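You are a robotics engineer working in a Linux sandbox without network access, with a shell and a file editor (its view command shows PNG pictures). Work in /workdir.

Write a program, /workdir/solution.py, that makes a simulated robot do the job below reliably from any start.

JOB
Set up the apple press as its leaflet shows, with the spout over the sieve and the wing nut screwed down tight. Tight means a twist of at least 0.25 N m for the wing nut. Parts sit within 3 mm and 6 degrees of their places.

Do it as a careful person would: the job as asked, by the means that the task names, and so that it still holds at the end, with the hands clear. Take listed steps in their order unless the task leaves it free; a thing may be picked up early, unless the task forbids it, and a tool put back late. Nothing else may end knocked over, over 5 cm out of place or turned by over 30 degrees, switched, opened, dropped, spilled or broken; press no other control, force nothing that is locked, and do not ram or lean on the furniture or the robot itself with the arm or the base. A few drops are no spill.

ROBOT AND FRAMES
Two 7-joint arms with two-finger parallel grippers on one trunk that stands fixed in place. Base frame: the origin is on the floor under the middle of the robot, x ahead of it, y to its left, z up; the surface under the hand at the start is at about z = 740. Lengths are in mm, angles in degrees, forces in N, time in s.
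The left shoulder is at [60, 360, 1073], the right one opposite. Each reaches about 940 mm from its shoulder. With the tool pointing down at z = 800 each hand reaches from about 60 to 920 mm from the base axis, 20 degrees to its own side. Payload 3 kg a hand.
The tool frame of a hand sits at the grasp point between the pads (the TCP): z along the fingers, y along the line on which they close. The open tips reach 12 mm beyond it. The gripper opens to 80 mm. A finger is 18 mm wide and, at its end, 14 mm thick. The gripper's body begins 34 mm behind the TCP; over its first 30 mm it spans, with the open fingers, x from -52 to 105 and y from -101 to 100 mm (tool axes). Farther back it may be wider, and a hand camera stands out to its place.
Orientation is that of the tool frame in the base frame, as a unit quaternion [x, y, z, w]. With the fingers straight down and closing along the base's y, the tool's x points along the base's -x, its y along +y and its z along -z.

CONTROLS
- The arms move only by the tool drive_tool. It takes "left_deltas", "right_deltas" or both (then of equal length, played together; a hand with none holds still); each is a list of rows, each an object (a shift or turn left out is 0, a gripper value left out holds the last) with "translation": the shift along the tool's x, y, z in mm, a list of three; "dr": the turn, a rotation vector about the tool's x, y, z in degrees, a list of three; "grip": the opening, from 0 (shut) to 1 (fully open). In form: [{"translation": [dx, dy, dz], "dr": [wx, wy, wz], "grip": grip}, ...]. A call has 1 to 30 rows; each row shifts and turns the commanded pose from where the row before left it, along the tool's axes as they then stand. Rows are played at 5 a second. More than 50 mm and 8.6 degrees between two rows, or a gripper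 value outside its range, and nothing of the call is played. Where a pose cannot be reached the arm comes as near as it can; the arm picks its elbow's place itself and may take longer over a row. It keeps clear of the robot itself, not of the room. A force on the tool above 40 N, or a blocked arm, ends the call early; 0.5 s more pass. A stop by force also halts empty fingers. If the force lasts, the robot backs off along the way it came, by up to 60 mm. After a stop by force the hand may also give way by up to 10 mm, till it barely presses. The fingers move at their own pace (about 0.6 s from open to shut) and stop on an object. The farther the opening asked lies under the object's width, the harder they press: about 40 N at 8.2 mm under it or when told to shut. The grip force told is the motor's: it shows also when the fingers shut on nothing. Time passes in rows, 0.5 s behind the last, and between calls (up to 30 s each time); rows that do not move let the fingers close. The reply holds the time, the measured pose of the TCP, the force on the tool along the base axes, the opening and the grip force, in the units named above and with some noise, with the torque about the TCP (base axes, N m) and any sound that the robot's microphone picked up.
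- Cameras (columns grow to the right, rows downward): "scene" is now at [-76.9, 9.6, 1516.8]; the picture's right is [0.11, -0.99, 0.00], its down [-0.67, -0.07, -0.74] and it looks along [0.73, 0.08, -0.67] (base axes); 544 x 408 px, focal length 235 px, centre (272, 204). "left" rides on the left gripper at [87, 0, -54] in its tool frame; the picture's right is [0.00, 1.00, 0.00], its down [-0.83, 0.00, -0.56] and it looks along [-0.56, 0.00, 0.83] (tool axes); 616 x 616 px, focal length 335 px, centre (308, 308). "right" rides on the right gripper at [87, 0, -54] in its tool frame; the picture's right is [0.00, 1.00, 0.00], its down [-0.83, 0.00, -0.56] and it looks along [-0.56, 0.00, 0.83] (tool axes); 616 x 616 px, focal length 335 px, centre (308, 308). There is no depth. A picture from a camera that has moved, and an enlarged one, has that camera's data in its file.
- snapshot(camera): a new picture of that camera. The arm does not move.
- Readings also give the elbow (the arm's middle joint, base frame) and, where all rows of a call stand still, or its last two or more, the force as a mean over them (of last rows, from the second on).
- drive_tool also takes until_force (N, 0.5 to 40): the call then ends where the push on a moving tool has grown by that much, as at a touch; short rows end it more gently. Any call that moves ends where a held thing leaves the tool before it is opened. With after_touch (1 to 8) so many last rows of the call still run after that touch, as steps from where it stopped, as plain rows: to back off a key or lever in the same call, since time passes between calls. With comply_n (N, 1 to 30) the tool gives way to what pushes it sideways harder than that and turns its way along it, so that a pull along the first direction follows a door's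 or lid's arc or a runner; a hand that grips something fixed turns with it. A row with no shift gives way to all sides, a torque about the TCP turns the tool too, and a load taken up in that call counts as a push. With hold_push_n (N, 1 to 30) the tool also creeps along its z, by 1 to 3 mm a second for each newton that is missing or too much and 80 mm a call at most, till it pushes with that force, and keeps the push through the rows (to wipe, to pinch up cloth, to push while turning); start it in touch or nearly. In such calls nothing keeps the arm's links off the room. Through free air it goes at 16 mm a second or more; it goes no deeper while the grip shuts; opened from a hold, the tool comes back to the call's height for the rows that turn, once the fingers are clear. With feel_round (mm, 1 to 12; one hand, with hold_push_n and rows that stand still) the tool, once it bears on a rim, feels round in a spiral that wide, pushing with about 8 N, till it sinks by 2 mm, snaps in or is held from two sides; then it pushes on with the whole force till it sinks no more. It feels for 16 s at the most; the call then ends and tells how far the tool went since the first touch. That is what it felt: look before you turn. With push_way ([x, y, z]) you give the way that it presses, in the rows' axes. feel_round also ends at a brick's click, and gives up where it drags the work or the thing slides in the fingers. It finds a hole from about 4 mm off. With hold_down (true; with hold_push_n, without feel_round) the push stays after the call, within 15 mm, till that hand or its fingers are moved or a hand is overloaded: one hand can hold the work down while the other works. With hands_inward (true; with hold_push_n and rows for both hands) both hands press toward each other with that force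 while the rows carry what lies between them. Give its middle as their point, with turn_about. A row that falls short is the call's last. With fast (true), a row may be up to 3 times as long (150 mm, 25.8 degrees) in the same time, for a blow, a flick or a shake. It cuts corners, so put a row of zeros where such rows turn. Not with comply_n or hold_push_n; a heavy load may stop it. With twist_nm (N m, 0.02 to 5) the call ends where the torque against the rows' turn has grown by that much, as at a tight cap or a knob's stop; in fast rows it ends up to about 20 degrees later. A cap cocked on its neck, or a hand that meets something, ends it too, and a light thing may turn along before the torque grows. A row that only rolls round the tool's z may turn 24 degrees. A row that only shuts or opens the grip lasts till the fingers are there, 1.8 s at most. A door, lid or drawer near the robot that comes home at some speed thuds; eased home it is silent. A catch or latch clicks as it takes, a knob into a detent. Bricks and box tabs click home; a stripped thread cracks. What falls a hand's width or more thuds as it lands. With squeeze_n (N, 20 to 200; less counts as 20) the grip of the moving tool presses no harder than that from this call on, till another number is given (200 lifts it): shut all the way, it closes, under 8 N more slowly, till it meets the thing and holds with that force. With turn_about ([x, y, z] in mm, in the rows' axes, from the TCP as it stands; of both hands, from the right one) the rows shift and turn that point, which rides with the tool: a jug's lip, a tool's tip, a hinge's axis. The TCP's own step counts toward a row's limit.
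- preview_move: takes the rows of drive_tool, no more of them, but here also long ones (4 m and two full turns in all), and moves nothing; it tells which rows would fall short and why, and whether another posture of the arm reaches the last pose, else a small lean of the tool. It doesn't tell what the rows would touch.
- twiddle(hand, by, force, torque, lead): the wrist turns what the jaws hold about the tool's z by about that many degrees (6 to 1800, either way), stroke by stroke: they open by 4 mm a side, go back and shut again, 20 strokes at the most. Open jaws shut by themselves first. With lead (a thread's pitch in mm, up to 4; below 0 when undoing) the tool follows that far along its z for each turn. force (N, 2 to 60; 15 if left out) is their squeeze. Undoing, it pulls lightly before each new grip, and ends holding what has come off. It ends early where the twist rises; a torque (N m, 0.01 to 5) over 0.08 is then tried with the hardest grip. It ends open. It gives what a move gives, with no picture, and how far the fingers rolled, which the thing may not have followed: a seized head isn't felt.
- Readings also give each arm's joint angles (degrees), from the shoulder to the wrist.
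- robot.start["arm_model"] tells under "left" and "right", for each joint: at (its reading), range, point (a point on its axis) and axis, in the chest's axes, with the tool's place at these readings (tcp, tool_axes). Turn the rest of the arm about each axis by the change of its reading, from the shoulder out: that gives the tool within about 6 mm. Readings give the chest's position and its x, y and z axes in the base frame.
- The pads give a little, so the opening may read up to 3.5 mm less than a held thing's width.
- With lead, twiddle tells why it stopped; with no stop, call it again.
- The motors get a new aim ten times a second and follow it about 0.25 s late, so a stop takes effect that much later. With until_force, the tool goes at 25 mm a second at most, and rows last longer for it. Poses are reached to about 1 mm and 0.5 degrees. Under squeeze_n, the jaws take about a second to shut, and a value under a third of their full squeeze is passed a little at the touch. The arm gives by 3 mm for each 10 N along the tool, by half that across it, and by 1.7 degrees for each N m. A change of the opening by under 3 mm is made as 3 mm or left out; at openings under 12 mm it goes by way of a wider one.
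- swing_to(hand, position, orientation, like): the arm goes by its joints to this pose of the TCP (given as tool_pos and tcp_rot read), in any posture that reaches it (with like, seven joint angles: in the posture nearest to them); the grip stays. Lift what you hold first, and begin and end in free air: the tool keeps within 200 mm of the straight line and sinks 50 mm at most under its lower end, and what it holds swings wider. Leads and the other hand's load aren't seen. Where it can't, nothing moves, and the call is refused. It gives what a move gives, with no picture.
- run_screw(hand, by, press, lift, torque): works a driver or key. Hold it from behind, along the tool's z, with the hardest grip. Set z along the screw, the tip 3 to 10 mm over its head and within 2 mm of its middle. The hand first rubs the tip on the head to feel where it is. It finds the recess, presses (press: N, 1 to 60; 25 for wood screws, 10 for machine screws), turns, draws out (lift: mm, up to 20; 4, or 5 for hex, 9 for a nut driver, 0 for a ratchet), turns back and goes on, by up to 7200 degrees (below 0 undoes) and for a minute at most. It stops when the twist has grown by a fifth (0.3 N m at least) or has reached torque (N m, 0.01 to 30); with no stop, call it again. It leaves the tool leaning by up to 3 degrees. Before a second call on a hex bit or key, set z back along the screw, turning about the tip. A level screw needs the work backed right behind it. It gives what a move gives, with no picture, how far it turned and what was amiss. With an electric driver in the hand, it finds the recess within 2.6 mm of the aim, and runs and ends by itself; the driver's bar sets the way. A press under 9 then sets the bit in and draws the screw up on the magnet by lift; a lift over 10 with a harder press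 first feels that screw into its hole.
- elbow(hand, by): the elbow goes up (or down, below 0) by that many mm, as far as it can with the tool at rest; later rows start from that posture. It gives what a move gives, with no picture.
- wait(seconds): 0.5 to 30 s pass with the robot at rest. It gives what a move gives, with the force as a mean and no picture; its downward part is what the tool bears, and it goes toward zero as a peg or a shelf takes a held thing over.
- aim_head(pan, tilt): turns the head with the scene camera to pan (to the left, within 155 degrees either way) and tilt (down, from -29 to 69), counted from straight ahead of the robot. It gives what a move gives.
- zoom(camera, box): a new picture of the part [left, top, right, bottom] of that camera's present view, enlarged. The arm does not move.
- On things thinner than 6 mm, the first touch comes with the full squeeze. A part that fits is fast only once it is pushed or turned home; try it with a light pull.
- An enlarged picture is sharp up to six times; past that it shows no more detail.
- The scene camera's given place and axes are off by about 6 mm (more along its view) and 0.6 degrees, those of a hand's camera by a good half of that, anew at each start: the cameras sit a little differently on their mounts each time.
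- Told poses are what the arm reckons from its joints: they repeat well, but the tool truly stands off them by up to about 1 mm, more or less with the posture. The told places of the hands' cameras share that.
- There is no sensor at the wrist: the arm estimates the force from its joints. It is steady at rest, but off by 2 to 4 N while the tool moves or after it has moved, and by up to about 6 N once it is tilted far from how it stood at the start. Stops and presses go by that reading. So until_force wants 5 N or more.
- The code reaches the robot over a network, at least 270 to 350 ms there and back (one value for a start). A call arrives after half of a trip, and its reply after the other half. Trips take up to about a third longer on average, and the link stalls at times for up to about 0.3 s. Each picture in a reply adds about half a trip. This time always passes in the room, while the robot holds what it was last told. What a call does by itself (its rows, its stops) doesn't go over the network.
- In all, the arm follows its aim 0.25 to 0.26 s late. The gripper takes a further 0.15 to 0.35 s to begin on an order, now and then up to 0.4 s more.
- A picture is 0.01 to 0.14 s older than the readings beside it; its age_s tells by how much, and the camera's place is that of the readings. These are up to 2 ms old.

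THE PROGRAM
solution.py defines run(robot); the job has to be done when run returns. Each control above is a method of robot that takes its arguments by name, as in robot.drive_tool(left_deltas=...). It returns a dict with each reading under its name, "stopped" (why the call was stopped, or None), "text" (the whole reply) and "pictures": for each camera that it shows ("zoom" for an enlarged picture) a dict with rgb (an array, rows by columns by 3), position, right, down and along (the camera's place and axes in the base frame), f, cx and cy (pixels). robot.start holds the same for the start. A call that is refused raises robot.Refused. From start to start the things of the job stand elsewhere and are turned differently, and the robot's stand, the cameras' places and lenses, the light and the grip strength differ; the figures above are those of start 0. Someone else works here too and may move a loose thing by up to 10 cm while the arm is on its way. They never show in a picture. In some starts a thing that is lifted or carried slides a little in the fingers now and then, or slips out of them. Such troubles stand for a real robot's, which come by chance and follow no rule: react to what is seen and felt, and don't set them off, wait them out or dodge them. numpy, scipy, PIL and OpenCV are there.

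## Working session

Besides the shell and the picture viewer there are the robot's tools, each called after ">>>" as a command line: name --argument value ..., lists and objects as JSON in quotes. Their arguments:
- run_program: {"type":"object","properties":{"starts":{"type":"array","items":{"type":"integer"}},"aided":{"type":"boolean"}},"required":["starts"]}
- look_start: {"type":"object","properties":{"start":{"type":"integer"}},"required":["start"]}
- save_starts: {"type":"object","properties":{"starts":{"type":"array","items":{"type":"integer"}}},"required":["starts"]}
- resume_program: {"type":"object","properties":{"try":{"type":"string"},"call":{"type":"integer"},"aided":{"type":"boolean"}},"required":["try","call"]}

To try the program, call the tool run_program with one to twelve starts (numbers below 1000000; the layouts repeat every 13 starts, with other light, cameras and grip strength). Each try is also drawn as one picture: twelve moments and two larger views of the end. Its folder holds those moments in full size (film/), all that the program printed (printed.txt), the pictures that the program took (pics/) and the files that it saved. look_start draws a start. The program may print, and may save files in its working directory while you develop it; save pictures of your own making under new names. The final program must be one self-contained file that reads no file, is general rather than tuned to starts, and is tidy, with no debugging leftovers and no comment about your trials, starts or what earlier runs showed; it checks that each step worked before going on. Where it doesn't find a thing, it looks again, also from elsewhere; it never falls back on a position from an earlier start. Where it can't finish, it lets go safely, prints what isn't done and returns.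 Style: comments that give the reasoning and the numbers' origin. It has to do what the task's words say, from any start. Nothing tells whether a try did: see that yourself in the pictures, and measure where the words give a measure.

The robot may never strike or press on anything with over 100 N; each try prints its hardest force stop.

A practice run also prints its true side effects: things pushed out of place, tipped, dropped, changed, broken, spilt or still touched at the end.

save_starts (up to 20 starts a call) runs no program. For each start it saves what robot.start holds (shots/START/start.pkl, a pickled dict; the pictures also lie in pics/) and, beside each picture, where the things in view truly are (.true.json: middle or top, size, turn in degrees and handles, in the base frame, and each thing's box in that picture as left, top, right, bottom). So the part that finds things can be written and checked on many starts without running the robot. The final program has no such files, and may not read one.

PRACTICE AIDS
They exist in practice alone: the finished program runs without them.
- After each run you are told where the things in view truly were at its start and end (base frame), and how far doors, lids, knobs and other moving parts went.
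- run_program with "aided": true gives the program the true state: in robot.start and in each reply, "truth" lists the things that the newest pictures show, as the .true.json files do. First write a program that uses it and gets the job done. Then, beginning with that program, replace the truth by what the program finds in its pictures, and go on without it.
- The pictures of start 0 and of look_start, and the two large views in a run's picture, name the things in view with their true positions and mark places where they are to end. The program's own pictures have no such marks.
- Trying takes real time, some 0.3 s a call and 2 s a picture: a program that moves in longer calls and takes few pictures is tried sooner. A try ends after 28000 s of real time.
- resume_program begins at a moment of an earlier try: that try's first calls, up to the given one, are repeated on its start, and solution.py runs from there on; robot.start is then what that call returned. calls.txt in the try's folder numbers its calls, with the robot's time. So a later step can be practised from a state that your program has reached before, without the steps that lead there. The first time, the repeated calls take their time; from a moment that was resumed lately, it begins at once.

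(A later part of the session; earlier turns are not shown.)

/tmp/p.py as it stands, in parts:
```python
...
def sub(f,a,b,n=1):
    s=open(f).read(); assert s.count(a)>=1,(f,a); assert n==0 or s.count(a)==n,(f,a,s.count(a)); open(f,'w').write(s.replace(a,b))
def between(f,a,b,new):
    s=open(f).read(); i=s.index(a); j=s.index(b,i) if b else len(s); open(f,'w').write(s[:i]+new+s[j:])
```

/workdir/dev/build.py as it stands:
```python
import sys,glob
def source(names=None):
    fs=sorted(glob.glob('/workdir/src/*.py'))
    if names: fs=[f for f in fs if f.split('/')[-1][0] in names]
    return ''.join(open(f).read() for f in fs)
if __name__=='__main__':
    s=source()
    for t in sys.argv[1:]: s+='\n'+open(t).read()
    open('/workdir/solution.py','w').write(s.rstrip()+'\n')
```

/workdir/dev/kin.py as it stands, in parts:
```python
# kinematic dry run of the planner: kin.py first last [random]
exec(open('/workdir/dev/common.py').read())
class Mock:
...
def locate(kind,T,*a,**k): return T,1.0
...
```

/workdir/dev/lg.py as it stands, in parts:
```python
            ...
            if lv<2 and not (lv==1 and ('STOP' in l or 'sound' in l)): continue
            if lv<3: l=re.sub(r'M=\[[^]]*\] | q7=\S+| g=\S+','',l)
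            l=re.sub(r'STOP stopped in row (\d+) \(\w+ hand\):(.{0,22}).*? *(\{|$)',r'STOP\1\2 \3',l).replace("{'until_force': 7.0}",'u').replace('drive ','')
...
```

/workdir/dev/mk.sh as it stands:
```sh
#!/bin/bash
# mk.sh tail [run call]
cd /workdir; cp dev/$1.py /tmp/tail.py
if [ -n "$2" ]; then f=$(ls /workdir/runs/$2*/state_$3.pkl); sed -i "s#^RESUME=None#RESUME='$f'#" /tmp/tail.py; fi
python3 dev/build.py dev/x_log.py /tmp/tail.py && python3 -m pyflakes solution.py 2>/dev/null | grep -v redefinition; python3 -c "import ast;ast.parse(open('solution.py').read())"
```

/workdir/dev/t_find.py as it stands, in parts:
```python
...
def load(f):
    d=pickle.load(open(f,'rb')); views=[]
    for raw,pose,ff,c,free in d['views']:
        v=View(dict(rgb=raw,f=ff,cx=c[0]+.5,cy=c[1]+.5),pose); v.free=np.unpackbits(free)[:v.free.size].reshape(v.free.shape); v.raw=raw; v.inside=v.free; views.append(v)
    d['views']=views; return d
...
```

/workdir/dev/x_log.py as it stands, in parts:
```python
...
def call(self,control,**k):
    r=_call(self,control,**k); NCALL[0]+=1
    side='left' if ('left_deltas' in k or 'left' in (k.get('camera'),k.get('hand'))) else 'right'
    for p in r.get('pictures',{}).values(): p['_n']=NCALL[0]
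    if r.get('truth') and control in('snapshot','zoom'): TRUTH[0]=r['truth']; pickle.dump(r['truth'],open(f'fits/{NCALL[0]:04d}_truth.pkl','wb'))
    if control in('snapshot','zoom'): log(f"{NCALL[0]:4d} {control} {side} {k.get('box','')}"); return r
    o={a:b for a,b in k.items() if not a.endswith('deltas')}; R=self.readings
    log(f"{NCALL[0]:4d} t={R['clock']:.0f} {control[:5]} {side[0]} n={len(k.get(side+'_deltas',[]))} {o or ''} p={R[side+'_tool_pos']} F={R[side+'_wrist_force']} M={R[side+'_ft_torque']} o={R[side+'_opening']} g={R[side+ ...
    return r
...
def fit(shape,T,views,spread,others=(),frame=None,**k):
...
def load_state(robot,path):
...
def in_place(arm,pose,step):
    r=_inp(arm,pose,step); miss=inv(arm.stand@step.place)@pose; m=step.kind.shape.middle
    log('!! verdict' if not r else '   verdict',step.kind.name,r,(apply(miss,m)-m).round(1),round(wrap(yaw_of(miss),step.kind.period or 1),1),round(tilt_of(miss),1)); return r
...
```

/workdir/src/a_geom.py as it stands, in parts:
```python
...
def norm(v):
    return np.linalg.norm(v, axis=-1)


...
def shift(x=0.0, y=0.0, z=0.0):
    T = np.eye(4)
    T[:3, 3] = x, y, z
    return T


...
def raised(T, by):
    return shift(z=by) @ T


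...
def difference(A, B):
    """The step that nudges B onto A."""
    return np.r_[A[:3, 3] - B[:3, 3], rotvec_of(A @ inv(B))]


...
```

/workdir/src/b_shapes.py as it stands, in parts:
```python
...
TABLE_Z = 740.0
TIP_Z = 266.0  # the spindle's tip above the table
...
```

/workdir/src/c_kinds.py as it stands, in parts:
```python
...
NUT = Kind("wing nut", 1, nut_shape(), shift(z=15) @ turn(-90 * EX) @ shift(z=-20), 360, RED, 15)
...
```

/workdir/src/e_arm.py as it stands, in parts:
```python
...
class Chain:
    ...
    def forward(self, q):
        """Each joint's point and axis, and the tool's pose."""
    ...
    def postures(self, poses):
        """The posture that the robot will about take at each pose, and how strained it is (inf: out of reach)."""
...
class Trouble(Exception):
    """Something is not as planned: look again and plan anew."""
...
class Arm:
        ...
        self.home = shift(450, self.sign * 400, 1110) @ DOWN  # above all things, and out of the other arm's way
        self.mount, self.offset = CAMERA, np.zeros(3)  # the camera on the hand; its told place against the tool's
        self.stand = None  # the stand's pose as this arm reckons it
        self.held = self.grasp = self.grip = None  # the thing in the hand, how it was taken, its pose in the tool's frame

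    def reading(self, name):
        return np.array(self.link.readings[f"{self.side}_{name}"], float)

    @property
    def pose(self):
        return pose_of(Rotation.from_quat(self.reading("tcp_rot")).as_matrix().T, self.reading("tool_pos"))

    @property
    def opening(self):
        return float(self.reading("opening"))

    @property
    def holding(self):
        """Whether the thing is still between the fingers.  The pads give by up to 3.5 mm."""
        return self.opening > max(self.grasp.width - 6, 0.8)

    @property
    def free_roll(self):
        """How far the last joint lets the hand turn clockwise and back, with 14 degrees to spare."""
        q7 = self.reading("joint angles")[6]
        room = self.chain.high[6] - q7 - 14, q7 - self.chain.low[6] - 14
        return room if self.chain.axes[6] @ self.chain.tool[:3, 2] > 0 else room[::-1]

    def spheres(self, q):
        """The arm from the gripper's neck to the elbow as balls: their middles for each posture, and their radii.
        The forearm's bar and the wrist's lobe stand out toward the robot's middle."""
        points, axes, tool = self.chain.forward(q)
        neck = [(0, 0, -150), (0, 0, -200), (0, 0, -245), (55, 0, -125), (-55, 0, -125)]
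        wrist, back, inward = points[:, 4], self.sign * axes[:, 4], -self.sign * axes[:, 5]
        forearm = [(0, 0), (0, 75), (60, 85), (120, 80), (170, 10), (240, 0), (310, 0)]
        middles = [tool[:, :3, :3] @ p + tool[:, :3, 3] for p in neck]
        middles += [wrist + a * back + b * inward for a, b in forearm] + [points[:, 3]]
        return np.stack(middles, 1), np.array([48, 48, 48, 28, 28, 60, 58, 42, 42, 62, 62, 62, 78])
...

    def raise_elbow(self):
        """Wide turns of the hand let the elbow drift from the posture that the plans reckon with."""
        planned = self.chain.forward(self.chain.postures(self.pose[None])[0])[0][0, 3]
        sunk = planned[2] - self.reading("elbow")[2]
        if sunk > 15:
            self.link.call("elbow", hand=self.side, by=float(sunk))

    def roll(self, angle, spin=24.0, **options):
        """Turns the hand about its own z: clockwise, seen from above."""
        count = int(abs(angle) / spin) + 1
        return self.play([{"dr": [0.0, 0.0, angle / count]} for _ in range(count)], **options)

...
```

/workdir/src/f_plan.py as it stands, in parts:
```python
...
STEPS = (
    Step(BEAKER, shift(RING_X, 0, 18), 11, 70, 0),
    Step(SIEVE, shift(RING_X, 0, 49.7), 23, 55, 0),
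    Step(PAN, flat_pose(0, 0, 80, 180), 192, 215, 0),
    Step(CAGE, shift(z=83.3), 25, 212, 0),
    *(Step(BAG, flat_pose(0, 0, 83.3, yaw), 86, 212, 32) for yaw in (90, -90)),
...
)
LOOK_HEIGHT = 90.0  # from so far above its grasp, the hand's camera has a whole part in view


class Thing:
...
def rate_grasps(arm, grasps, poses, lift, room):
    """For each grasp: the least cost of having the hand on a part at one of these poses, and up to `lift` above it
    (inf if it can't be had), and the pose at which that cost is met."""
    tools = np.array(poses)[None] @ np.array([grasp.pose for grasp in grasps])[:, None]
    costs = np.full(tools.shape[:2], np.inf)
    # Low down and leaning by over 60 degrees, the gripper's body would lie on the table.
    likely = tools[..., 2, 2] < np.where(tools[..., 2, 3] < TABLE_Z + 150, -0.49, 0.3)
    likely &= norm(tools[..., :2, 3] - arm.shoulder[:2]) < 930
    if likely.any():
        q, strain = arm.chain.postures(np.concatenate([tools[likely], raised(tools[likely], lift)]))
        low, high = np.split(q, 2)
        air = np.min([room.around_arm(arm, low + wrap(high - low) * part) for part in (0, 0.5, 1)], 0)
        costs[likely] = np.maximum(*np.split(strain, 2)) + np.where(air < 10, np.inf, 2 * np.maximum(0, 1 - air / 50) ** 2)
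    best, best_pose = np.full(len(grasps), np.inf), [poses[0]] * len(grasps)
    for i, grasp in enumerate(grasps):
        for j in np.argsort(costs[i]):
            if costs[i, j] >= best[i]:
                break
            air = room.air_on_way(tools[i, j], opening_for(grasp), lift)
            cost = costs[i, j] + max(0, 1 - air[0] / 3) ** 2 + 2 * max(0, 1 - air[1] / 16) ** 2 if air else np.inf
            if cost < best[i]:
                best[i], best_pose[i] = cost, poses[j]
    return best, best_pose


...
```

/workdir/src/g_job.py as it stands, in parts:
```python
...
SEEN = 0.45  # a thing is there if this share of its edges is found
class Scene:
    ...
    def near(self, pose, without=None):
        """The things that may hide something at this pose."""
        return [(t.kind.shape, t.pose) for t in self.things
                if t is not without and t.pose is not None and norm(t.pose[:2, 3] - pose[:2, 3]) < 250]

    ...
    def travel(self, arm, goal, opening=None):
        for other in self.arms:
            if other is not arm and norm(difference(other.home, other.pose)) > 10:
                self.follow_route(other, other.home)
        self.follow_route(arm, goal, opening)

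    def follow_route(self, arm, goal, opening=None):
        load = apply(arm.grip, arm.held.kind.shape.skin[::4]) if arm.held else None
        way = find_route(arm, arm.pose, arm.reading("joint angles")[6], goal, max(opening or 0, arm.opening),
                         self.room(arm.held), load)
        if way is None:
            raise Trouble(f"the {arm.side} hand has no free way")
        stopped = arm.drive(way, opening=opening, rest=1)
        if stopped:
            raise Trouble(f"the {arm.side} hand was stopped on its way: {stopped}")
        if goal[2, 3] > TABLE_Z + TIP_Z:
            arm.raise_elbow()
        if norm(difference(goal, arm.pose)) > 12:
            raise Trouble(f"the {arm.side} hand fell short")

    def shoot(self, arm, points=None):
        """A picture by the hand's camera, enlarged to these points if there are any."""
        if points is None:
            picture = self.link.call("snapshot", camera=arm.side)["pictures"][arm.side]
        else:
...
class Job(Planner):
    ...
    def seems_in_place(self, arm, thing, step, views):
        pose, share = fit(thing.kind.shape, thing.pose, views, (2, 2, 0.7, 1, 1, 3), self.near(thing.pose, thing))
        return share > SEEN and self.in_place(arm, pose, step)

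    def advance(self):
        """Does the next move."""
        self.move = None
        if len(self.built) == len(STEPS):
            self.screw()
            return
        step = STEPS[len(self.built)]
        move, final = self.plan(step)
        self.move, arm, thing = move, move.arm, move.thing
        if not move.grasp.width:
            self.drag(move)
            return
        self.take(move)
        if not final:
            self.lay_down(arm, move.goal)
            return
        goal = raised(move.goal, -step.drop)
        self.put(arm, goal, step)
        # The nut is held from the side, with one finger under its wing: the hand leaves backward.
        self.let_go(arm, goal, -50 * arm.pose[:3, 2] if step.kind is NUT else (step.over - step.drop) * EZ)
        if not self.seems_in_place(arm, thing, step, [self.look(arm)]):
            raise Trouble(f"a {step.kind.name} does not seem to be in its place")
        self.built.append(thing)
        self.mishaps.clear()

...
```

```bash
cd /workdir && python3 - <<'EOF'
import pickle,glob,numpy as np
for d in sorted(glob.glob('runs/022*')):
    print(d)
    for side in('left','right'):
        print(' '.join(f"{n}:{r[side+'_joint angles'][0]:.0f},{r[side+'_joint angles'][1]:.0f},{r[side+'_joint angles'][2]:.0f}" for n,r in sorted((st['n'],st['readings']) for st in (pickle.load(open(f,'rb')) for f in glob.glob(d+'/state_*.pkl')))))
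EOF
grep -c elbow runs/022*/log.txt; grep -h 'err \[' runs/022*/log.txt | python3 -c "
import sys,numpy as np
E=np.array([[float(x) for x in l.split('[')[1].split(']')[0].split()] for l in sys.stdin]); n=np.linalg.norm(E[:,:3],axis=1); print(len(n),np.percentile(n,[50,90,99]),np.sort(n)[-8:])"
```

```text
runs/022_start0
71:-51,17,59 89:-26,-30,18 106:12,29,21 120:-11,-29,4 127:-11,-29,4 135:-11,-29,4 158:8,-6,-1 181:10,-7,-40 203:39,-18,-30 216:38,28,-37 232:18,10,17 249:2,-30,-6 266:26,38,15 282:-11,27,34 299:-32,-31,22 312:-32,-31,22 330:5,28,20 347:-12,-29,5 364:-1,23,38 381:-24,-30,16 400:-17,6,45 416:-10,30,36 434:-30,-32,22 450:-30,-32,21 484:-102,-57,139
71:-14,-29,7 89:17,34,21 106:-9,-29,3 120:-19,35,2 127:10,41,1 135:6,64,0 158:8,-29,-12 181:8,-29,-12 203:8,-29,-12 216:8,-29,-12 232:8,-29,-12 249:39,37,9 266:4,-30,-9 282:4,-30,-9 299:31,20,-7 312:75,52,-28 330:16,-31,-19 347:24,24,14 364:2,-30,-7 381:16,30,9 400:-0,-29,-5 416:-0,-29,-5 434:33,23,-9 450:30,39,4 484:8,-30,-12
runs/022_start10
44:13,7,23 60:14,19,24 76:19,17,16 89:-19,24,-10 105:-10,-5,46 122:-18,-30,11 139:18,24,26 152:3,33,16 168:20,34,24 185:-14,-29,7 205:-14,-29,7 222:9,33,20 226:-9,-29,2 234:-9,-29,2 250:-9,-29,2 267:-13,14,38 283:-15,6,41 300:-36,-33,27 319:-11,58,30
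44:-0,-30,-5 60:-0,-30,-5 76:-0,-30,-5 89:-0,-30,-5 105:-0,-30,-5 122:29,30,-8 139:20,-32,-22 152:20,-32,-22 168:20,-32,-22 185:54,37,-12 205:31,24,0 222:10,-30,-14 226:13,38,-2 234:42,-14,-26 250:41,40,-14 267:28,-34,-30 283:28,-34,-30 300:51,36,-16 319:13,-30,-17
runs/022_start3
44:8,8,20 60:13,50,6 76:14,53,6 93:2,36,26 102:20,-15,3 118:23,23,19 134:16,21,19 147:-26,52,40 163:3,14,35 180:-22,-30,14 198:-23,-12,45 215:-40,-34,30 231:-40,-34,30 238:-40,-34,30 246:-40,-34,30 262:-40,-34,30 281:7,-17,18 297:-16,18,54 314:-40,-34,30 334:-123,20,147 350:-113,-23,137 368:-152,34,150 390:-124,-78,136 391:-122,-77,123
44:-1,-29,-4 60:-1,-29,-4 76:-1,-29,-4 93:-1,-29,-4 102:-1,-29,-4 118:-1,-29,-4 134:-1,-29,-4 147:-1,-29,-4 163:-1,-29,-4 180:39,23,-6 198:15,-31,-18 215:36,17,10 231:37,23,12 238:13,34,-13 246:3,9,-3 262:33,16,5 281:4,-30,-9 297:4,-30,-9 314:16,22,20 334:-8,-29,2 350:-8,-29,2 368:27,34,22 390:-6,-29,-0 391:-6,-29,-0
runs/022_start0/log.txt:4
runs/022_start10/log.txt:3
runs/022_start3/log.txt:5
716 [0.73484692 1.74928323 3.47742626] [  3.47850543   3.59722115   3.76961536   4.23556372   4.29651021
   4.47325385  11.74734012 360.27751803]
```

```bash
cd /workdir && cat > /tmp/tail.py <<'EOF'
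def run(robot):
    job=load_state(robot,'/workdir/runs/022_start3/state_391.pkl'); arm=job.arms[0]
    print(arm.reading('joint angles'),arm.reading('elbow'))
    planned=arm.chain.postures(arm.pose[None])[0][0]; print(planned)
    try:
        r=job.link.call('swing_to',hand='left',position=arm.reading('tool_pos').tolist(),orientation=arm.reading('tcp_rot').tolist(),like=planned.tolist()); print(r['text'])
    except robot.Refused as e: print('refused',e)
EOF
python3 dev/build.py dev/x_log.py /tmp/tail.py
```

```text
(no output)
```

>>> resume_program --try "022_start3" --call 392 --aided true

```text
start 3: the program ran to its end; ended at 996 s after 1 calls; force stops 0; side effects: none; picture: runs/023_start3/film.png
truly, at the start (base frame, mm): press stand middle [625.0, 120.0, 873.0], turned 90.0 degrees; juice beaker middle [536.0, 307.0, 765.0], turned 79.0 degrees; juice sieve middle [540.0, 445.0, 753.0], turned -80.0 degrees; drip pan middle [698.0, 354.0, 751.0], turned -97.0 degrees; slatted cage middle [783.0, -52.0, 780.0], turned -93.0 degrees; apple pulp bag middle [736.0, 544.0, 776.0], turned -94.0 degrees; half-moon board middle [659.0, -282.0, 756.0], turned 3.0 degrees; apple pulp bag middle [923.0, 422.0, 776.0], turned -98.0 degrees; half-moon board middle [836.0, 156.0, 756.0], turned 29.0 degrees; pressing block middle [684.0, -194.0, 750.0], turned 54.0 degrees; pressing block middle [674.0, -86.0, 750.0], turned -113.0 degrees; pressing block middle [853.0, -183.0, 750.0], turned -44.0 degrees; pressing block middle [758.0, -363.0, 750.0], turned 8.0 degrees; pressure plate middle [577.0, -182.0, 750.0], turned -132.0 degrees; wing nut middle [646.0, 560.0, 755.0], turned 150.0 degrees
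truly, at the end (base frame, mm): press stand middle [625.0, 120.0, 873.0], turned 90.0 degrees; juice beaker middle [697.0, 120.0, 783.0], turned 110.0 degrees; juice sieve middle [697.0, 120.0, 803.0], turned -79.0 degrees; drip pan middle [606.0, 119.0, 831.0], turned 90.0 degrees; slatted cage middle [595.0, 120.0, 863.0], turned -36.0 degrees; apple pulp bag middle [622.0, 120.0, 859.0], turned -90.0 degrees; half-moon board middle [624.0, 118.0, 911.0], turned -92.0 degrees; apple pulp bag middle [568.0, 119.0, 859.0], turned 90.0 degrees; half-moon board middle [566.0, 118.0, 911.0], turned 90.0 degrees; pressing block middle [595.0, 95.0, 937.0], turned -180.0 degrees; pressing block middle [618.0, 119.0, 957.0], turned -89.0 degrees; pressing block middle [594.0, 142.0, 937.0], turned 1.0 degrees; pressing block middle [572.0, 119.0, 957.0], turned 90.0 degrees; pressure plate middle [596.0, 119.0, 977.0], turned -103.0 degrees; wing nut middle [595.0, 120.0, 1017.0], turned -149.0 degrees
[-68.4 -49.5  50.  139.3  36.2  80.1 -38.2] [  42.8  145.  1317.8]
[ -8.32 -29.3    2.07 141.94   1.09  67.46  -7.26]
clock: 995.5
left_tool_pos: [449.3, 399.9, 1110.3]
left_tcp_rot: [0.001, 1.0, -0.002, -0.001]
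left_wrist_force: [-0.4, 0.6, 0.3]
left_ft_torque: [-0.16, 0.08, -0.13]
left_opening: 37.0
left_grasp_force: 0.0
left_joint angles: [-8.2, -29.2, 2.0, 141.8, 1.2, 67.5, -7.0]
left_elbow: [-20.8, 344.8, 1388.9]
right_tool_pos: [449.6, -400.3, 1108.1]
right_tcp_rot: [-0.003, 1.0, 0.003, -0.001]
right_wrist_force: [1.7, -0.5, 0.1]
right_ft_torque: [-0.02, 0.02, 0.12]
right_opening: 40.0
right_grasp_force: 0.0
right_joint angles: [-5.5, -29.1, -0.4, 142.1, 0.0, 67.2, -6.2]
right_elbow: [-21.0, -352.9, 1388.8]
chest position: [-0.0, -0.1, 1073.0]
chest axes: [[1.0, -0.0001, 0.0], [0.0001, 1.0, 0.0], [0.0, 0.0, 1.0]]
head pan, tilt: [7.4, 43.3]
```

```bash
cd /workdir && python3 - <<'EOF'
import sys; sys.path.insert(0,'/workdir/dev')
from p import *
f='src/e_arm.py'
between(f,'    def raise_elbow(self):','    def roll(self','''    @property
    def drift(self):
        """Wide turns of the hand let the shoulder drift from the posture that the plans reckon with: by so many degrees."""
        return np.abs(self.reading("joint angles") - self.planned_posture())[:3].max()

    def planned_posture(self):
        return self.chain.postures(self.pose[None])[0][0]

    def raise_elbow(self):
        sunk = self.chain.forward(self.planned_posture()[None])[0][0, 3, 2] - self.reading("elbow")[2]
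        if sunk > 15:
            self.link.call("elbow", hand=self.side, by=float(sunk))

    def regain_posture(self):
        """The hand may stray by 200 mm meanwhile, so this is done at home alone."""
        try:
            self.link.call("swing_to", hand=self.side, position=self.reading("tool_pos").tolist(),
                           orientation=self.reading("tcp_rot").tolist(), like=self.planned_posture().tolist())
        except self.link.robot.Refused:
            self.raise_elbow()

''')
f='src/g_job.py'
sub(f,'''        if goal[2, 3] > TABLE_Z + TIP_Z:
            arm.raise_elbow()
        if norm(difference(goal, arm.pose)) > 12:
            raise Trouble(f"the {arm.side} hand fell short")
''','''        if norm(difference(goal, arm.pose)) > 12:
            raise Trouble(f"the {arm.side} hand fell short")
        if goal is arm.home and not arm.held and arm.drift > 15:
            arm.regain_posture()
        elif goal[2, 3] > TABLE_Z + TIP_Z:
            arm.raise_elbow()
''')
sub(f,'''        pose, share = fit(thing.kind.shape, thing.pose, views, (2, 2, 0.7, 1, 1, 3), self.near(thing.pose, thing))
        return share > SEEN and self.in_place(arm, pose, step)
''','''        """A block that has slid lengthwise still fits on its long edges, so the best fit round about is tried, too."""
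        others = self.near(thing.pose, thing)
        expected, best = (fit(thing.kind.shape, T, views, (2, 2, 0.7, 1, 1, 3), others)
                          for T in (thing.pose, locate(thing.kind, thing.pose, views, 14, 12, others)[0]))
        pose, share = best if best[1] > expected[1] + 0.05 else expected
        return share > SEEN and self.in_place(arm, pose, step)
''')
sub(f,'''        self.move = None
        if len(self.built) == len(STEPS):''','''        self.move = None
        for arm in self.arms:
            if arm.drift > 60:
                self.travel(arm, arm.home)
        if len(self.built) == len(STEPS):''')
sub(f,"-50 * arm.pose[:3, 2] if step.kind is NUT","-BACK_OFF * arm.pose[:3, 2] if step.kind is NUT")
f='src/f_plan.py'
sub(f,'''has a whole part in view
''','''has a whole part in view
BACK_OFF = 50.0  # a hand that points sideways leaves a part backward, by so much
''')
sub(f,'''        q, strain = arm.chain.postures(np.concatenate([tools[likely], raised(tools[likely], lift)]))
        low, high = np.split(q, 2)
''','''        stages = [tools[likely], raised(tools[likely], lift)]
        if stages[0][:, 2, 2].max() > -0.49:
            stages.append(stages[1] @ shift(z=-BACK_OFF))
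        q, strain = arm.chain.postures(np.concatenate(stages))
        low, high = np.split(q, len(stages))[:2]
''')
sub(f,"costs[likely] = np.maximum(*np.split(strain, 2)) + np.where(","costs[likely] = strain.reshape(len(stages), -1).max(0) + np.where(")
sub('dev/x_log.py','''q7={R[side+'_joint angles'][6]}"''','''q7={R[side+'_joint angles'][6]} q={R[side+'_joint angles'][:3]}"''')
sub('dev/lg.py',r"| q7=\S+|",r"| q7=\S+ q=\[[^]]*\]| q7=\S+|")
EOF
cat dev/kin.py | head -60; cat dev/t_det.py | head -40
```

```text
# kinematic dry run of the planner: kin.py first last [random]
exec(open('/workdir/dev/common.py').read())
class Mock:
    def __init__(s,start): s.start=start; s.job=None; s.rows=0
    def arm(s,k): return [a for a in s.job.arms if a.side+'_deltas' in k][0]
    def drive_tool(s,**k):
        a=s.arm(k); T=a.pose; q7=a.reading('joint angles')[6]; o=a.opening; P=[]
        for r in k[a.side+'_deltas']:
            T=T@shift(*r.get('translation',(0,0,0)))@turn(np.array(r.get('dr',(0,0,0)),float)); P.append(T); o=r['grip']*80 if 'grip' in r else o; s.rows+=1
        if o==0 and s.job.move: o=s.job.move.grasp.width
        q,st=a.chain.postures(np.array(P)); q[:,6]=np.unwrap(np.r_[q7,q[:,6]],period=360)[1:]
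        stop='touch' if s.job.move and not s.job.move.grasp.width and 'until_force' in k and len(P)==1 else None
        return {a.side+'_tool_pos':T[:3,3],a.side+'_tcp_rot':Rotation.from_matrix(T[:3,:3]).as_quat(),a.side+'_opening':o,a.side+'_joint angles':q[-1],'stopped':stop}
Arm.raise_elbow=lambda s:None
def locate(kind,T,*a,**k): return T,1.0
class Dry(Job):
    def look(s,arm): return None
    def measure_grip(s,arm): return True
    def seems_in_place(s,*a): return True
    def search(s,thing):
        l=lean_of(thing.kind,thing.pose)
        if 1<l<50:
            m=thing.middle; thing.pose=s.landings(thing.kind,thing.kind.rest,[m[:2]])[0]
        return s.arms[0]
    def inspect(s): pass
    def screw(s): s.tight=True
    def plan(s,step):
        t=time.time(); m,final=super().plan(step); t=time.time()-t
        if len(s.out)>14: raise KeyboardInterrupt
        if any(v>7 for v in s.mishaps.values()): s.out.append('noroute%d'%sum(v>7 for v in s.mishaps.values()))
        if m and (not final or m.cost>4): s.out.append(f"{'' if final else 'aside-' if m.grasp.width else 'drag-'}{m.thing.kind.name.split()[-1]}@{len(s.built)}:{m.arm.side[0]}{m.cost:.1f}/{m.grasp.cost:.1f}"+(f"({t:.0f}s)" if t>6 else ''))
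        return m,final
def make(n,random=False):
    f=SURVEYS[n%13]; truth,log,start=pickle.load(open(f,'rb')); robot=Mock(start); job=Dry(robot); robot.job=job; job.out=[]
    job.top,job.clutter=pickle.load(open(f[:-4]+'_clutter.pkl','rb'))
    tp=true_poses(truth); job.things=[Thing(KINDS[k],T) for k,T in sorted(tp,key=lambda e:e[0]!='stand')]; job.stand=job.things[0]
    job.layout=int(f.split('start')[1].split('/')[0])%13
    for a in job.arms: a.stand=job.stand.pose; a.drive([a.home])
    if random:
        rng=np.random.default_rng(n); inside=ndimage.distance_transform_edt(np.pad(job.top,1))[1:-1,1:-1]*CELL
        for t in job.things[1:]*2:
            tree=cKDTree(job.room(t).points[:,:2]); c=t.middle; old=t.pose
            for _ in range(60):
                t.pose=shift(*c[:2]+rng.uniform(-130,130,2))@turn(rng.uniform(0,360)*EZ)@shift(*-c[:2])@old; p=t.points[::7,:2]
                ij=np.clip(((p-(AREA[0][0],AREA[1][0]))/CELL).astype(int),0,np.array(inside.shape)-1)
                far=780 if t.kind in(BEAKER,SIEVE,PLATE) else 900
                if tree.query(p)[0].min()>28 and inside[tuple(ij.T)].min()>15 and min(norm((t.middle-a.shoulder)[:2]) for a in job.arms)<far and t.middle[0]>490: break
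            else: t.pose=old
    return job
if __name__=='__main__':
    import builtins
    for n in range(int(sys.argv[1]),int(sys.argv[2])):
        job=make(n,len(sys.argv)>3); t=time.time(); msgs=Counter(); print=lambda s:msgs.update([f"{len(job.built)}{s[14:]}"])
        try: job.assemble(); res='ok'
        except (Trouble,KeyboardInterrupt) as e:
            res='FAIL '+' '.join(f"{t.middle[:2].round()} d{min(norm((t.middle-a.shoulder)[:2]) for a in job.arms):.0f} r{wrap(yaw_of(t.pose)-heading(t.middle-min(job.arms,key=lambda a:norm(t.middle-a.shoulder)).shoulder)):.0f}" for t in job.loose() if t.kind is STEPS[len(job.built)].kind)
        builtins.print(n,f'L{job.layout}',res,f"{time.time()-t:.0f}s rows {job.link.robot.rows}",*job.out[:9],dict(msgs) or '',flush=True)
exec(open('/workdir/dev/common.py').read())
CAL=pickle.load(open('/tmp/cal.pkl','rb'))
for f in SURVEYS[int(sys.argv[1])::int(sys.argv[2])]:
    truth,log,start=pickle.load(open(f,'rb')); tp=true_poses(truth)
    L=[e for e in log if e['tag'] in('survey','stand')]
    views=[hand_view(e['pic'],shift(*CAL[f,e['side']][2])@told_tool(e['pic']),CAL[f,e['side']][0],80) for e in L]
    views=[v for v,e in zip(views,L) if e['tag']=='survey']
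    known=[(STAND.shape,CAL[f,'left'][1])]; t=time.time(); s=''; top=table_map(views)
    for kind in PARTS:
        r=detect(kind,views,top,known,kind.count); known+=[(kind.shape,T) for T in r]
        e=np.array([perr(kind,T,tp) for T in r]).reshape(-1,3); sc=np.r_[DBG[-1][1],0,0,0,0,0]
        bad=len(r)<kind.count or np.abs(e).max()>2.5
        s+=f" {kind.name.split()[-1]} {sc[kind.count-1]:.2f}/{sc[kind.count]:.2f}"+(f" !!{e.round(1).tolist()}" if bad else '')
    print(f[-13:-11],s,round(time.time()-t,1),flush=True)
```

```bash
cd /workdir && sed -i "s#/tmp/cal.pkl#/workdir/dev/cal.pkl#" dev/t_det.py && sed -i '1a import build\n_s=build.source().replace("    poses = []\\n    for share, T in sorted(found","    DBG[:]=sorted([e[0] for e in found])[::-1]\\n    poses = []\\n    for share, T in sorted(found"); DBG=[]; exec(_s)' dev/t_det.py && sed -i 's/DBG\[-1\]\[1\]/DBG/' dev/t_det.py && sed -i 's/def measure_grip(s,arm): return True/def measure_grip(s,*a): return True/; s/^Arm.raise_elbow=lambda s:None/Arm.raise_elbow=Arm.regain_posture=lambda s:None/' dev/kin.py && (OMP_NUM_THREADS=1 python3 dev/t_det.py 0 1 > /tmp/a.txt 2>&1 & OMP_NUM_THREADS=1 timeout 560 python3 dev/kin.py 0 13 > /tmp/b.txt 2>&1; wait); cat /tmp/a.txt /tmp/b.txt | cut -c1-250
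```

```text
Traceback (most recent call last):
  File "/workdir/dev/t_det.py", line 13, in <module>
    e=np.array([perr(kind,T,tp) for T in r]).reshape(-1,3); sc=np.r_[DBG,0,0,0,0,0]
                ~~~~^^^^^^^^^^^
  File "<string>", line 35, in perr
ValueError: min() iterable argument is empty
0 L0 ok 87s rows 1249 aside-cage@2:r0.9/0.5(13s) drag-block@2:r3.9/0.5(7s) drag-block@2:r21.7/0.5(11s) drag-block@2:r2.8/0.5(10s) aside-pan@2:l0.7/0.1 aside-board@7:r2.2/0.5 
1 L1 ok 41s rows 961 {'7 the left hand has no free way.': 1}
2 L3 ok 38s rows 912 aside-bag@5:l4.3/3.2 
3 L10 ok 38s rows 1012 aside-pan@2:l0.6/0.1 aside-bag@5:l5.1/3.2 
4 L12 ok 44s rows 954 aside-pan@2:l3.2/0.1 
5 L2 ok 37s rows 897 
6 L7 ok 49s rows 1071 drag-block@2:l4.9/0.5(10s) aside-block@11:l3.5/0.1 
7 L9 ok 38s rows 994 aside-board@7:r1.2/0.2 
8 L11 ok 33s rows 974 aside-bag@5:l1.9/0.3 
9 L5 ok 41s rows 957 aside-board@7:r2.1/0.5 aside-nut@13:l2.2/0.2 
10 L4 ok 43s rows 939 drag-block@11:r2.2/1.0 
11 L6 ok 44s rows 909 drag-block@2:l21.1/0.8(7s) drag-block@2:l2.3/0.3(9s) 
```

```bash
cd /workdir && sed -i 's/DBG=\[\]; exec(_s)/DBG=[]; exec(_s); KINDS.update(stand=STAND,pan=PAN,cage=CAGE,bag=BAG,board=BOARD,block=BLOCK,plate=PLATE,nut=NUT,sieve=SIEVE,beaker=BEAKER)/' dev/t_det.py && (OMP_NUM_THREADS=1 python3 dev/t_det.py 0 2 > /tmp/a.txt 2>&1 & OMP_NUM_THREADS=1 python3 dev/t_det.py 1 2 > /tmp/b.txt 2>&1; wait); cat /tmp/a.txt /tmp/b.txt | cut -c1-250
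```

```text
t0  pan 0.78/0.03 cage 0.87/0.08 bag 0.87/0.35 board 0.78/0.19 block 0.67/0.09 plate 0.76/0.05 nut 0.77/0.29 sieve 0.74/0.12 beaker 0.70/0.08 5.9
t3  pan 0.72/0.01 cage 0.67/0.10 bag 0.69/0.39 board 0.71/0.15 block 0.58/0.21 !![[-0.7, 0.1, -0.1], [-0.9, -0.6, -0.3], [-0.1, -0.3, 0.4], [-2.6, 0.1, 0.2]] plate 0.64/0.10 nut 0.75/0.21 sieve 0.53/0.15 beaker 0.61/0.00 5.6
12  pan 0.66/0.01 !![[-0.9, -1.8, -2.7]] cage 0.78/0.05 bag 0.71/0.32 board 0.85/0.12 block 0.52/0.26 plate 0.65/0.06 nut 0.68/0.17 sieve 0.69/0.10 beaker 0.72/0.03 5.9
20  pan 0.76/0.02 cage 0.82/0.04 bag 0.82/0.33 board 0.79/0.12 block 0.65/0.44 plate 0.74/0.08 nut 0.60/0.25 sieve 0.75/0.10 beaker 0.71/0.15 5.7
24  pan 0.76/0.71 cage 0.88/0.07 bag 0.71/0.35 board 0.83/0.10 block 0.85/0.11 plate 0.76/0.14 nut 0.66/0.26 sieve 0.74/0.18 beaker 0.58/0.12 5.8
t4  pan 0.66/0.02 cage 0.71/0.14 bag 0.82/0.30 board 0.81/0.20 block 0.65/0.21 plate 0.73/0.06 nut 0.57/0.19 sieve 0.65/0.10 beaker 0.52/0.03 5.5
t8  pan 0.54/0.02 cage 0.65/0.05 bag 0.56/0.20 board 0.67/0.21 block 0.62/0.21 plate 0.64/0.00 nut 0.49/0.24 sieve 0.49/0.07 beaker 0.48/0.09 5.5
t1  pan 0.62/0.03 cage 0.84/0.02 bag 0.56/0.07 board 0.67/0.15 block 0.74/0.14 plate 0.72/0.08 nut 0.70/0.28 sieve 0.59/0.21 beaker 0.54/0.07 5.6
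10  pan 0.78/0.03 cage 0.70/0.03 bag 0.69/0.33 board 0.75/0.11 block 0.70/0.34 plate 0.61/0.12 nut 0.78/0.17 sieve 0.78/0.12 beaker 0.69/0.02 5.5
15  pan 0.72/0.04 cage 0.86/0.04 bag 0.65/0.29 board 0.85/0.15 block 0.75/0.27 plate 0.72/0.00 nut 0.66/0.23 sieve 0.59/0.08 beaker 0.51/0.08 5.8
22  pan 0.64/0.02 cage 0.59/0.02 bag 0.59/0.35 board 0.74/0.15 block 0.58/0.29 !![[0.0, 1.8, 0.0], [-0.1, 2.1, -0.0], [0.6, 2.0, 0.0], [0.3, 3.3, 0.1]] plate 0.73/0.00 nut 0.68/0.20 sieve 0.68/0.10 beaker 0.60/0.09 5.6
31  pan 0.71/0.03 cage 0.64/0.03 bag 0.89/0.36 board 0.81/0.14 block 0.69/0.36 plate 0.78/0.00 nut 0.75/0.27 sieve 0.71/0.16 beaker 0.71/0.02 5.6
t6  pan 0.80/0.11 cage 0.72/0.04 bag 0.76/0.34 board 0.64/0.15 block 0.54/0.34 plate 0.57/0.14 nut 0.85/0.25 sieve 0.76/0.14 beaker 0.82/0.14 5.5
```

```bash
cd /workdir && bash dev/mk.sh x_run && cat > dev/endcheck.py <<'EOF'
# end state from the last truth seen in a run (aided), relative to the stand
import sys,re
EOF
```

```text
(no output)
```

>>> run_program --starts '[14,43,45,46]' --aided true

```text
start 14: the program ran to its end; ended at 933 s after 391 calls; force stops 0; side effects: none; picture: runs/024_start14/film.png
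truly, at the start (base frame, mm): press stand middle [580.0, 90.0, 873.0], turned -96.0 degrees; juice beaker middle [794.0, 203.0, 765.0], turned -84.0 degrees; juice sieve middle [495.0, 487.0, 753.0], turned 29.0 degrees; drip pan middle [645.0, 325.0, 751.0], turned -91.0 degrees; slatted cage middle [839.0, -210.0, 780.0], turned -39.0 degrees; apple pulp bag middle [623.0, 566.0, 776.0], turned -42.0 degrees; half-moon board middle [593.0, -390.0, 756.0], turned -63.0 degrees; apple pulp bag middle [802.0, 571.0, 776.0], turned -120.0 degrees; half-moon board middle [797.0, 91.0, 756.0], turned -14.0 degrees; pressing block middle [495.0, -322.0, 750.0], turned -95.0 degrees; pressing block middle [534.0, -108.0, 750.0], turned -27.0 degrees; pressing block middle [604.0, -188.0, 750.0], turned 92.0 degrees; pressing block middle [689.0, -95.0, 750.0], turned 50.0 degrees; pressure plate middle [485.0, -204.0, 750.0], turned 6.0 degrees; wing nut middle [475.0, 274.0, 755.0], turned -128.0 degrees
truly, at the end (base frame, mm): press stand middle [580.0, 90.0, 873.0], turned -96.0 degrees; juice beaker middle [508.0, 98.0, 783.0], turned -75.0 degrees; juice sieve middle [509.0, 99.0, 803.0], turned -113.0 degrees; drip pan middle [599.0, 89.0, 831.0], turned -96.0 degrees; slatted cage middle [609.0, 86.0, 863.0], turned -6.0 degrees; apple pulp bag middle [583.0, 90.0, 859.0], turned 83.0 degrees; half-moon board middle [582.0, 90.0, 911.0], turned 84.0 degrees; half-moon board middle [638.0, 84.0, 911.0], turned -96.0 degrees; pressing block middle [588.0, 90.0, 957.0], turned -97.0 degrees; pressing block middle [613.0, 109.0, 937.0], turned 173.0 degrees; pressing block middle [608.0, 63.0, 937.0], turned 173.0 degrees; pressing block middle [632.0, 82.0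, 957.0], turned 82.0 degrees; pressure plate middle [611.0, 87.0, 977.0], turned 43.0 degrees; wing nut middle [610.0, 87.0, 1007.0], turned 172.0 degrees
Looking again: the left hand has no free way.
The press is set up and the nut is tight.

start 43: the program ran to its end; ended at 1032 s after 430 calls; force stops 0; side effects: none; picture: runs/024_start43/film.png
truly, at the start (base frame, mm): press stand middle [655.0, 90.0, 873.0], turned -90.0 degrees; juice beaker middle [564.0, 260.0, 765.0], turned 38.0 degrees; juice sieve middle [564.0, 358.0, 753.0], turned 175.0 degrees; drip pan middle [723.0, 329.0, 751.0], turned -94.0 degrees; slatted cage middle [742.0, -99.0, 780.0], turned -96.0 degrees; apple pulp bag middle [682.0, 553.0, 776.0], turned -127.0 degrees; half-moon board middle [703.0, -240.0, 756.0], turned 134.0 degrees; apple pulp bag middle [896.0, 482.0, 776.0], turned -177.0 degrees; half-moon board middle [828.0, -296.0, 756.0], turned -77.0 degrees; pressing block middle [577.0, -49.0, 750.0], turned -8.0 degrees; pressing block middle [815.0, 38.0, 750.0], turned -83.0 degrees; pressing block middle [565.0, -158.0, 750.0], turned -51.0 degrees; pressing block middle [555.0, -341.0, 750.0], turned 125.0 degrees; pressure plate middle [706.0, -352.0, 750.0], turned -90.0 degrees; wing nut middle [563.0, 514.0, 755.0], turned -130.0 degrees
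truly, at the end (base frame, mm): press stand middle [655.0, 90.0, 873.0], turned -90.0 degrees; juice beaker middle [583.0, 90.0, 783.0], turned 54.0 degrees; juice sieve middle [582.0, 91.0, 803.0], turned 176.0 degrees; drip pan middle [674.0, 91.0, 831.0], turned -91.0 degrees; slatted cage middle [685.0, 90.0, 863.0], turned 105.0 degrees; apple pulp bag middle [658.0, 91.0, 859.0], turned 90.0 degrees; half-moon board middle [658.0, 90.0, 911.0], turned 90.0 degrees; half-moon board middle [712.0, 89.0, 911.0], turned -90.0 degrees; pressing block middle [684.0, 67.0, 937.0], turned 0.0 degrees; pressing block middle [662.0, 90.0, 957.0], turned -91.0 degrees; pressing block middle [709.0, 90.0, 957.0], turned -92.0 degrees; pressing block middle [686.0, 114.0, 937.0], turned 0.0 degrees; pressure plate middle [685.0, 89.0, 977.0], turned -46.0 degrees; wing nut middle [685.0, 90.0, 1007.0], turned -117.0 degrees
Looking again: a drip pan slipped out of the fingers.
Looking again: the fingers did not close on a block as they should.
The press is set up and the nut is tight.

start 45: the program ran to its end; ended at 779 s after 239 calls; force stops 0; side effects: press beaker on the floor; picture: runs/024_start45/film.png
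truly, at the start (base frame, mm): press stand middle [595.0, 104.0, 873.0], turned -88.0 degrees; juice beaker middle [516.0, 264.0, 765.0], turned -101.0 degrees; juice sieve middle [827.0, 326.0, 753.0], turned 124.0 degrees; drip pan middle [666.0, 341.0, 751.0], turned -99.0 degrees; slatted cage middle [740.0, -86.0, 780.0], turned -166.0 degrees; apple pulp bag middle [717.0, 511.0, 776.0], turned 134.0 degrees; half-moon board middle [637.0, -245.0, 756.0], turned -95.0 degrees; apple pulp bag middle [958.0, 343.0, 776.0], turned 2.0 degrees; half-moon board middle [696.0, -429.0, 756.0], turned -147.0 degrees; pressing block middle [790.0, 81.0, 750.0], turned -24.0 degrees; pressing block middle [533.0, -253.0, 750.0], turned -166.0 degrees; pressing block middle [620.0, -111.0, 750.0], turned -69.0 degrees; pressing block middle [759.0, -255.0, 750.0], turned 169.0 degrees; pressure plate middle [513.0, -346.0, 750.0], turned 137.0 degrees; wing nut middle [526.0, 383.0, 755.0], turned -83.0 degrees; press leaflet middle [968.0, -23.0, 873.0], turned -88.0 degrees
truly, at the end (base frame, mm): press stand middle [595.0, 104.0, 873.0], turned -88.0 degrees; juice beaker middle [338.0, 175.0, 28.0], turned -66.0 degrees; juice sieve middle [827.0, 326.0, 753.0], turned 124.0 degrees; drip pan middle [666.0, 341.0, 751.0], turned -99.0 degrees; slatted cage middle [740.0, -86.0, 780.0], turned -166.0 degrees; apple pulp bag middle [717.0, 511.0, 776.0], turned 134.0 degrees; half-moon board middle [637.0, -245.0, 756.0], turned -95.0 degrees; apple pulp bag middle [958.0, 343.0, 776.0], turned 2.0 degrees; half-moon board middle [696.0, -429.0, 756.0], turned -147.0 degrees; pressing block middle [790.0, 81.0, 750.0], turned -24.0 degrees; pressing block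 middle [533.0, -253.0, 750.0], turned -166.0 degrees; pressing block middle [620.0, -111.0, 750.0], turned -69.0 degrees; pressing block middle [759.0, -255.0, 750.0], turned 169.0 degrees; pressure plate middle [513.0, -346.0, 750.0], turned 137.0 degrees; wing nut middle [526.0, 383.0, 755.0], turned -83.0 degrees
Looking again: a beaker slipped out of the fingers.
Looking again: a beaker was not found.
Looking again: a beaker was not found.
Looking again: a beaker was not where it had been.
Looking again: a beaker was not where it had been.
Looking again: the fingers did not close on a beaker as they should.
Looking again: a beaker was not where it had been.
Looking again: the fingers did not close on a beaker as they should.
Looking again: a beaker was not where it had been.
Giving up: a beaker was not where it had been. Not done: placing a beaker, placing a sieve, placing a drip pan, placing a cage, placing a pulp bag, placing a pulp bag, placing a half-moon board, placing a half-moon board, placing a block, placing a block, placing a block, placing a block, placing a pressure plate, placing a wing nut, tightening the nut.

start 46: the program ran to its end; ended at 1256 s after 416 calls; force stops 0; side effects: none; picture: runs/024_start46/film.png
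truly, at the start (base frame, mm): press stand middle [606.0, 54.0, 873.0], turned -91.0 degrees; juice beaker middle [515.0, 220.0, 765.0], turned -60.0 degrees; juice sieve middle [542.0, 338.0, 753.0], turned 28.0 degrees; drip pan middle [695.0, 268.0, 751.0], turned 164.0 degrees; slatted cage middle [757.0, -142.0, 780.0], turned -26.0 degrees; apple pulp bag middle [599.0, 532.0, 776.0], turned 110.0 degrees; half-moon board middle [596.0, -216.0, 756.0], turned 82.0 degrees; apple pulp bag middle [805.0, 498.0, 776.0], turned 78.0 degrees; half-moon board middle [736.0, -295.0, 756.0], turned -1.0 degrees; pressing block middle [823.0, 34.0, 750.0], turned 6.0 degrees; pressing block middle [507.0, -129.0, 750.0], turned 1.0 degrees; pressing block middle [510.0, -230.0, 750.0], turned 69.0 degrees; pressing block middle [612.0, -451.0, 750.0], turned 123.0 degrees; pressure plate middle [488.0, -348.0, 750.0], turned 0.0 degrees; wing nut middle [460.0, 396.0, 755.0], turned 96.0 degrees
truly, at the end (base frame, mm): press stand middle [606.0, 54.0, 873.0], turned -91.0 degrees; juice beaker middle [533.0, 55.0, 783.0], turned -106.0 degrees; juice sieve middle [533.0, 56.0, 803.0], turned -94.0 degrees; drip pan middle [624.0, 53.0, 831.0], turned -91.0 degrees; slatted cage middle [637.0, 54.0, 863.0], turned 161.0 degrees; apple pulp bag middle [666.0, 52.0, 859.0], turned -92.0 degrees; half-moon board middle [596.0, -216.0, 756.0], turned 82.0 degrees; apple pulp bag middle [608.0, 54.0, 859.0], turned 89.0 degrees; half-moon board middle [736.0, -295.0, 756.0], turned -1.0 degrees; pressing block middle [780.0, 175.0, 750.0], turned 4.0 degrees; pressing block middle [507.0, -129.0, 750.0], turned 1.0 degrees; pressing block middle [510.0, -230.0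, 750.0], turned 69.0 degrees; pressing block middle [612.0, -451.0, 750.0], turned 123.0 degrees; pressure plate middle [488.0, -348.0, 750.0], turned 0.0 degrees; wing nut middle [460.0, 396.0, 755.0], turned 96.0 degrees
Looking again: a block was not where it had been.
Looking again: a drip pan is not seen in the fingers.
Looking again: a drip pan has slid too far in the fingers.
Looking again: a drip pan slipped out of the fingers.
Looking again: the fingers did not close on a cage as they should.
Looking again: a cage was not found.
Looking again: a pulp bag does not seem to be in its place.
Looking again: no hand can get at a pulp bag.
Looking again: no hand can get at a pulp bag.
Looking again: no hand can get at a pulp bag.
Looking again: no hand can get at a pulp bag.
Giving up: no hand can get at a pulp bag. Not done: placing a pulp bag, placing a half-moon board, placing a half-moon board, placing a block, placing a block, placing a block, placing a block, placing a pressure plate, placing a wing nut, tightening the nut.
```

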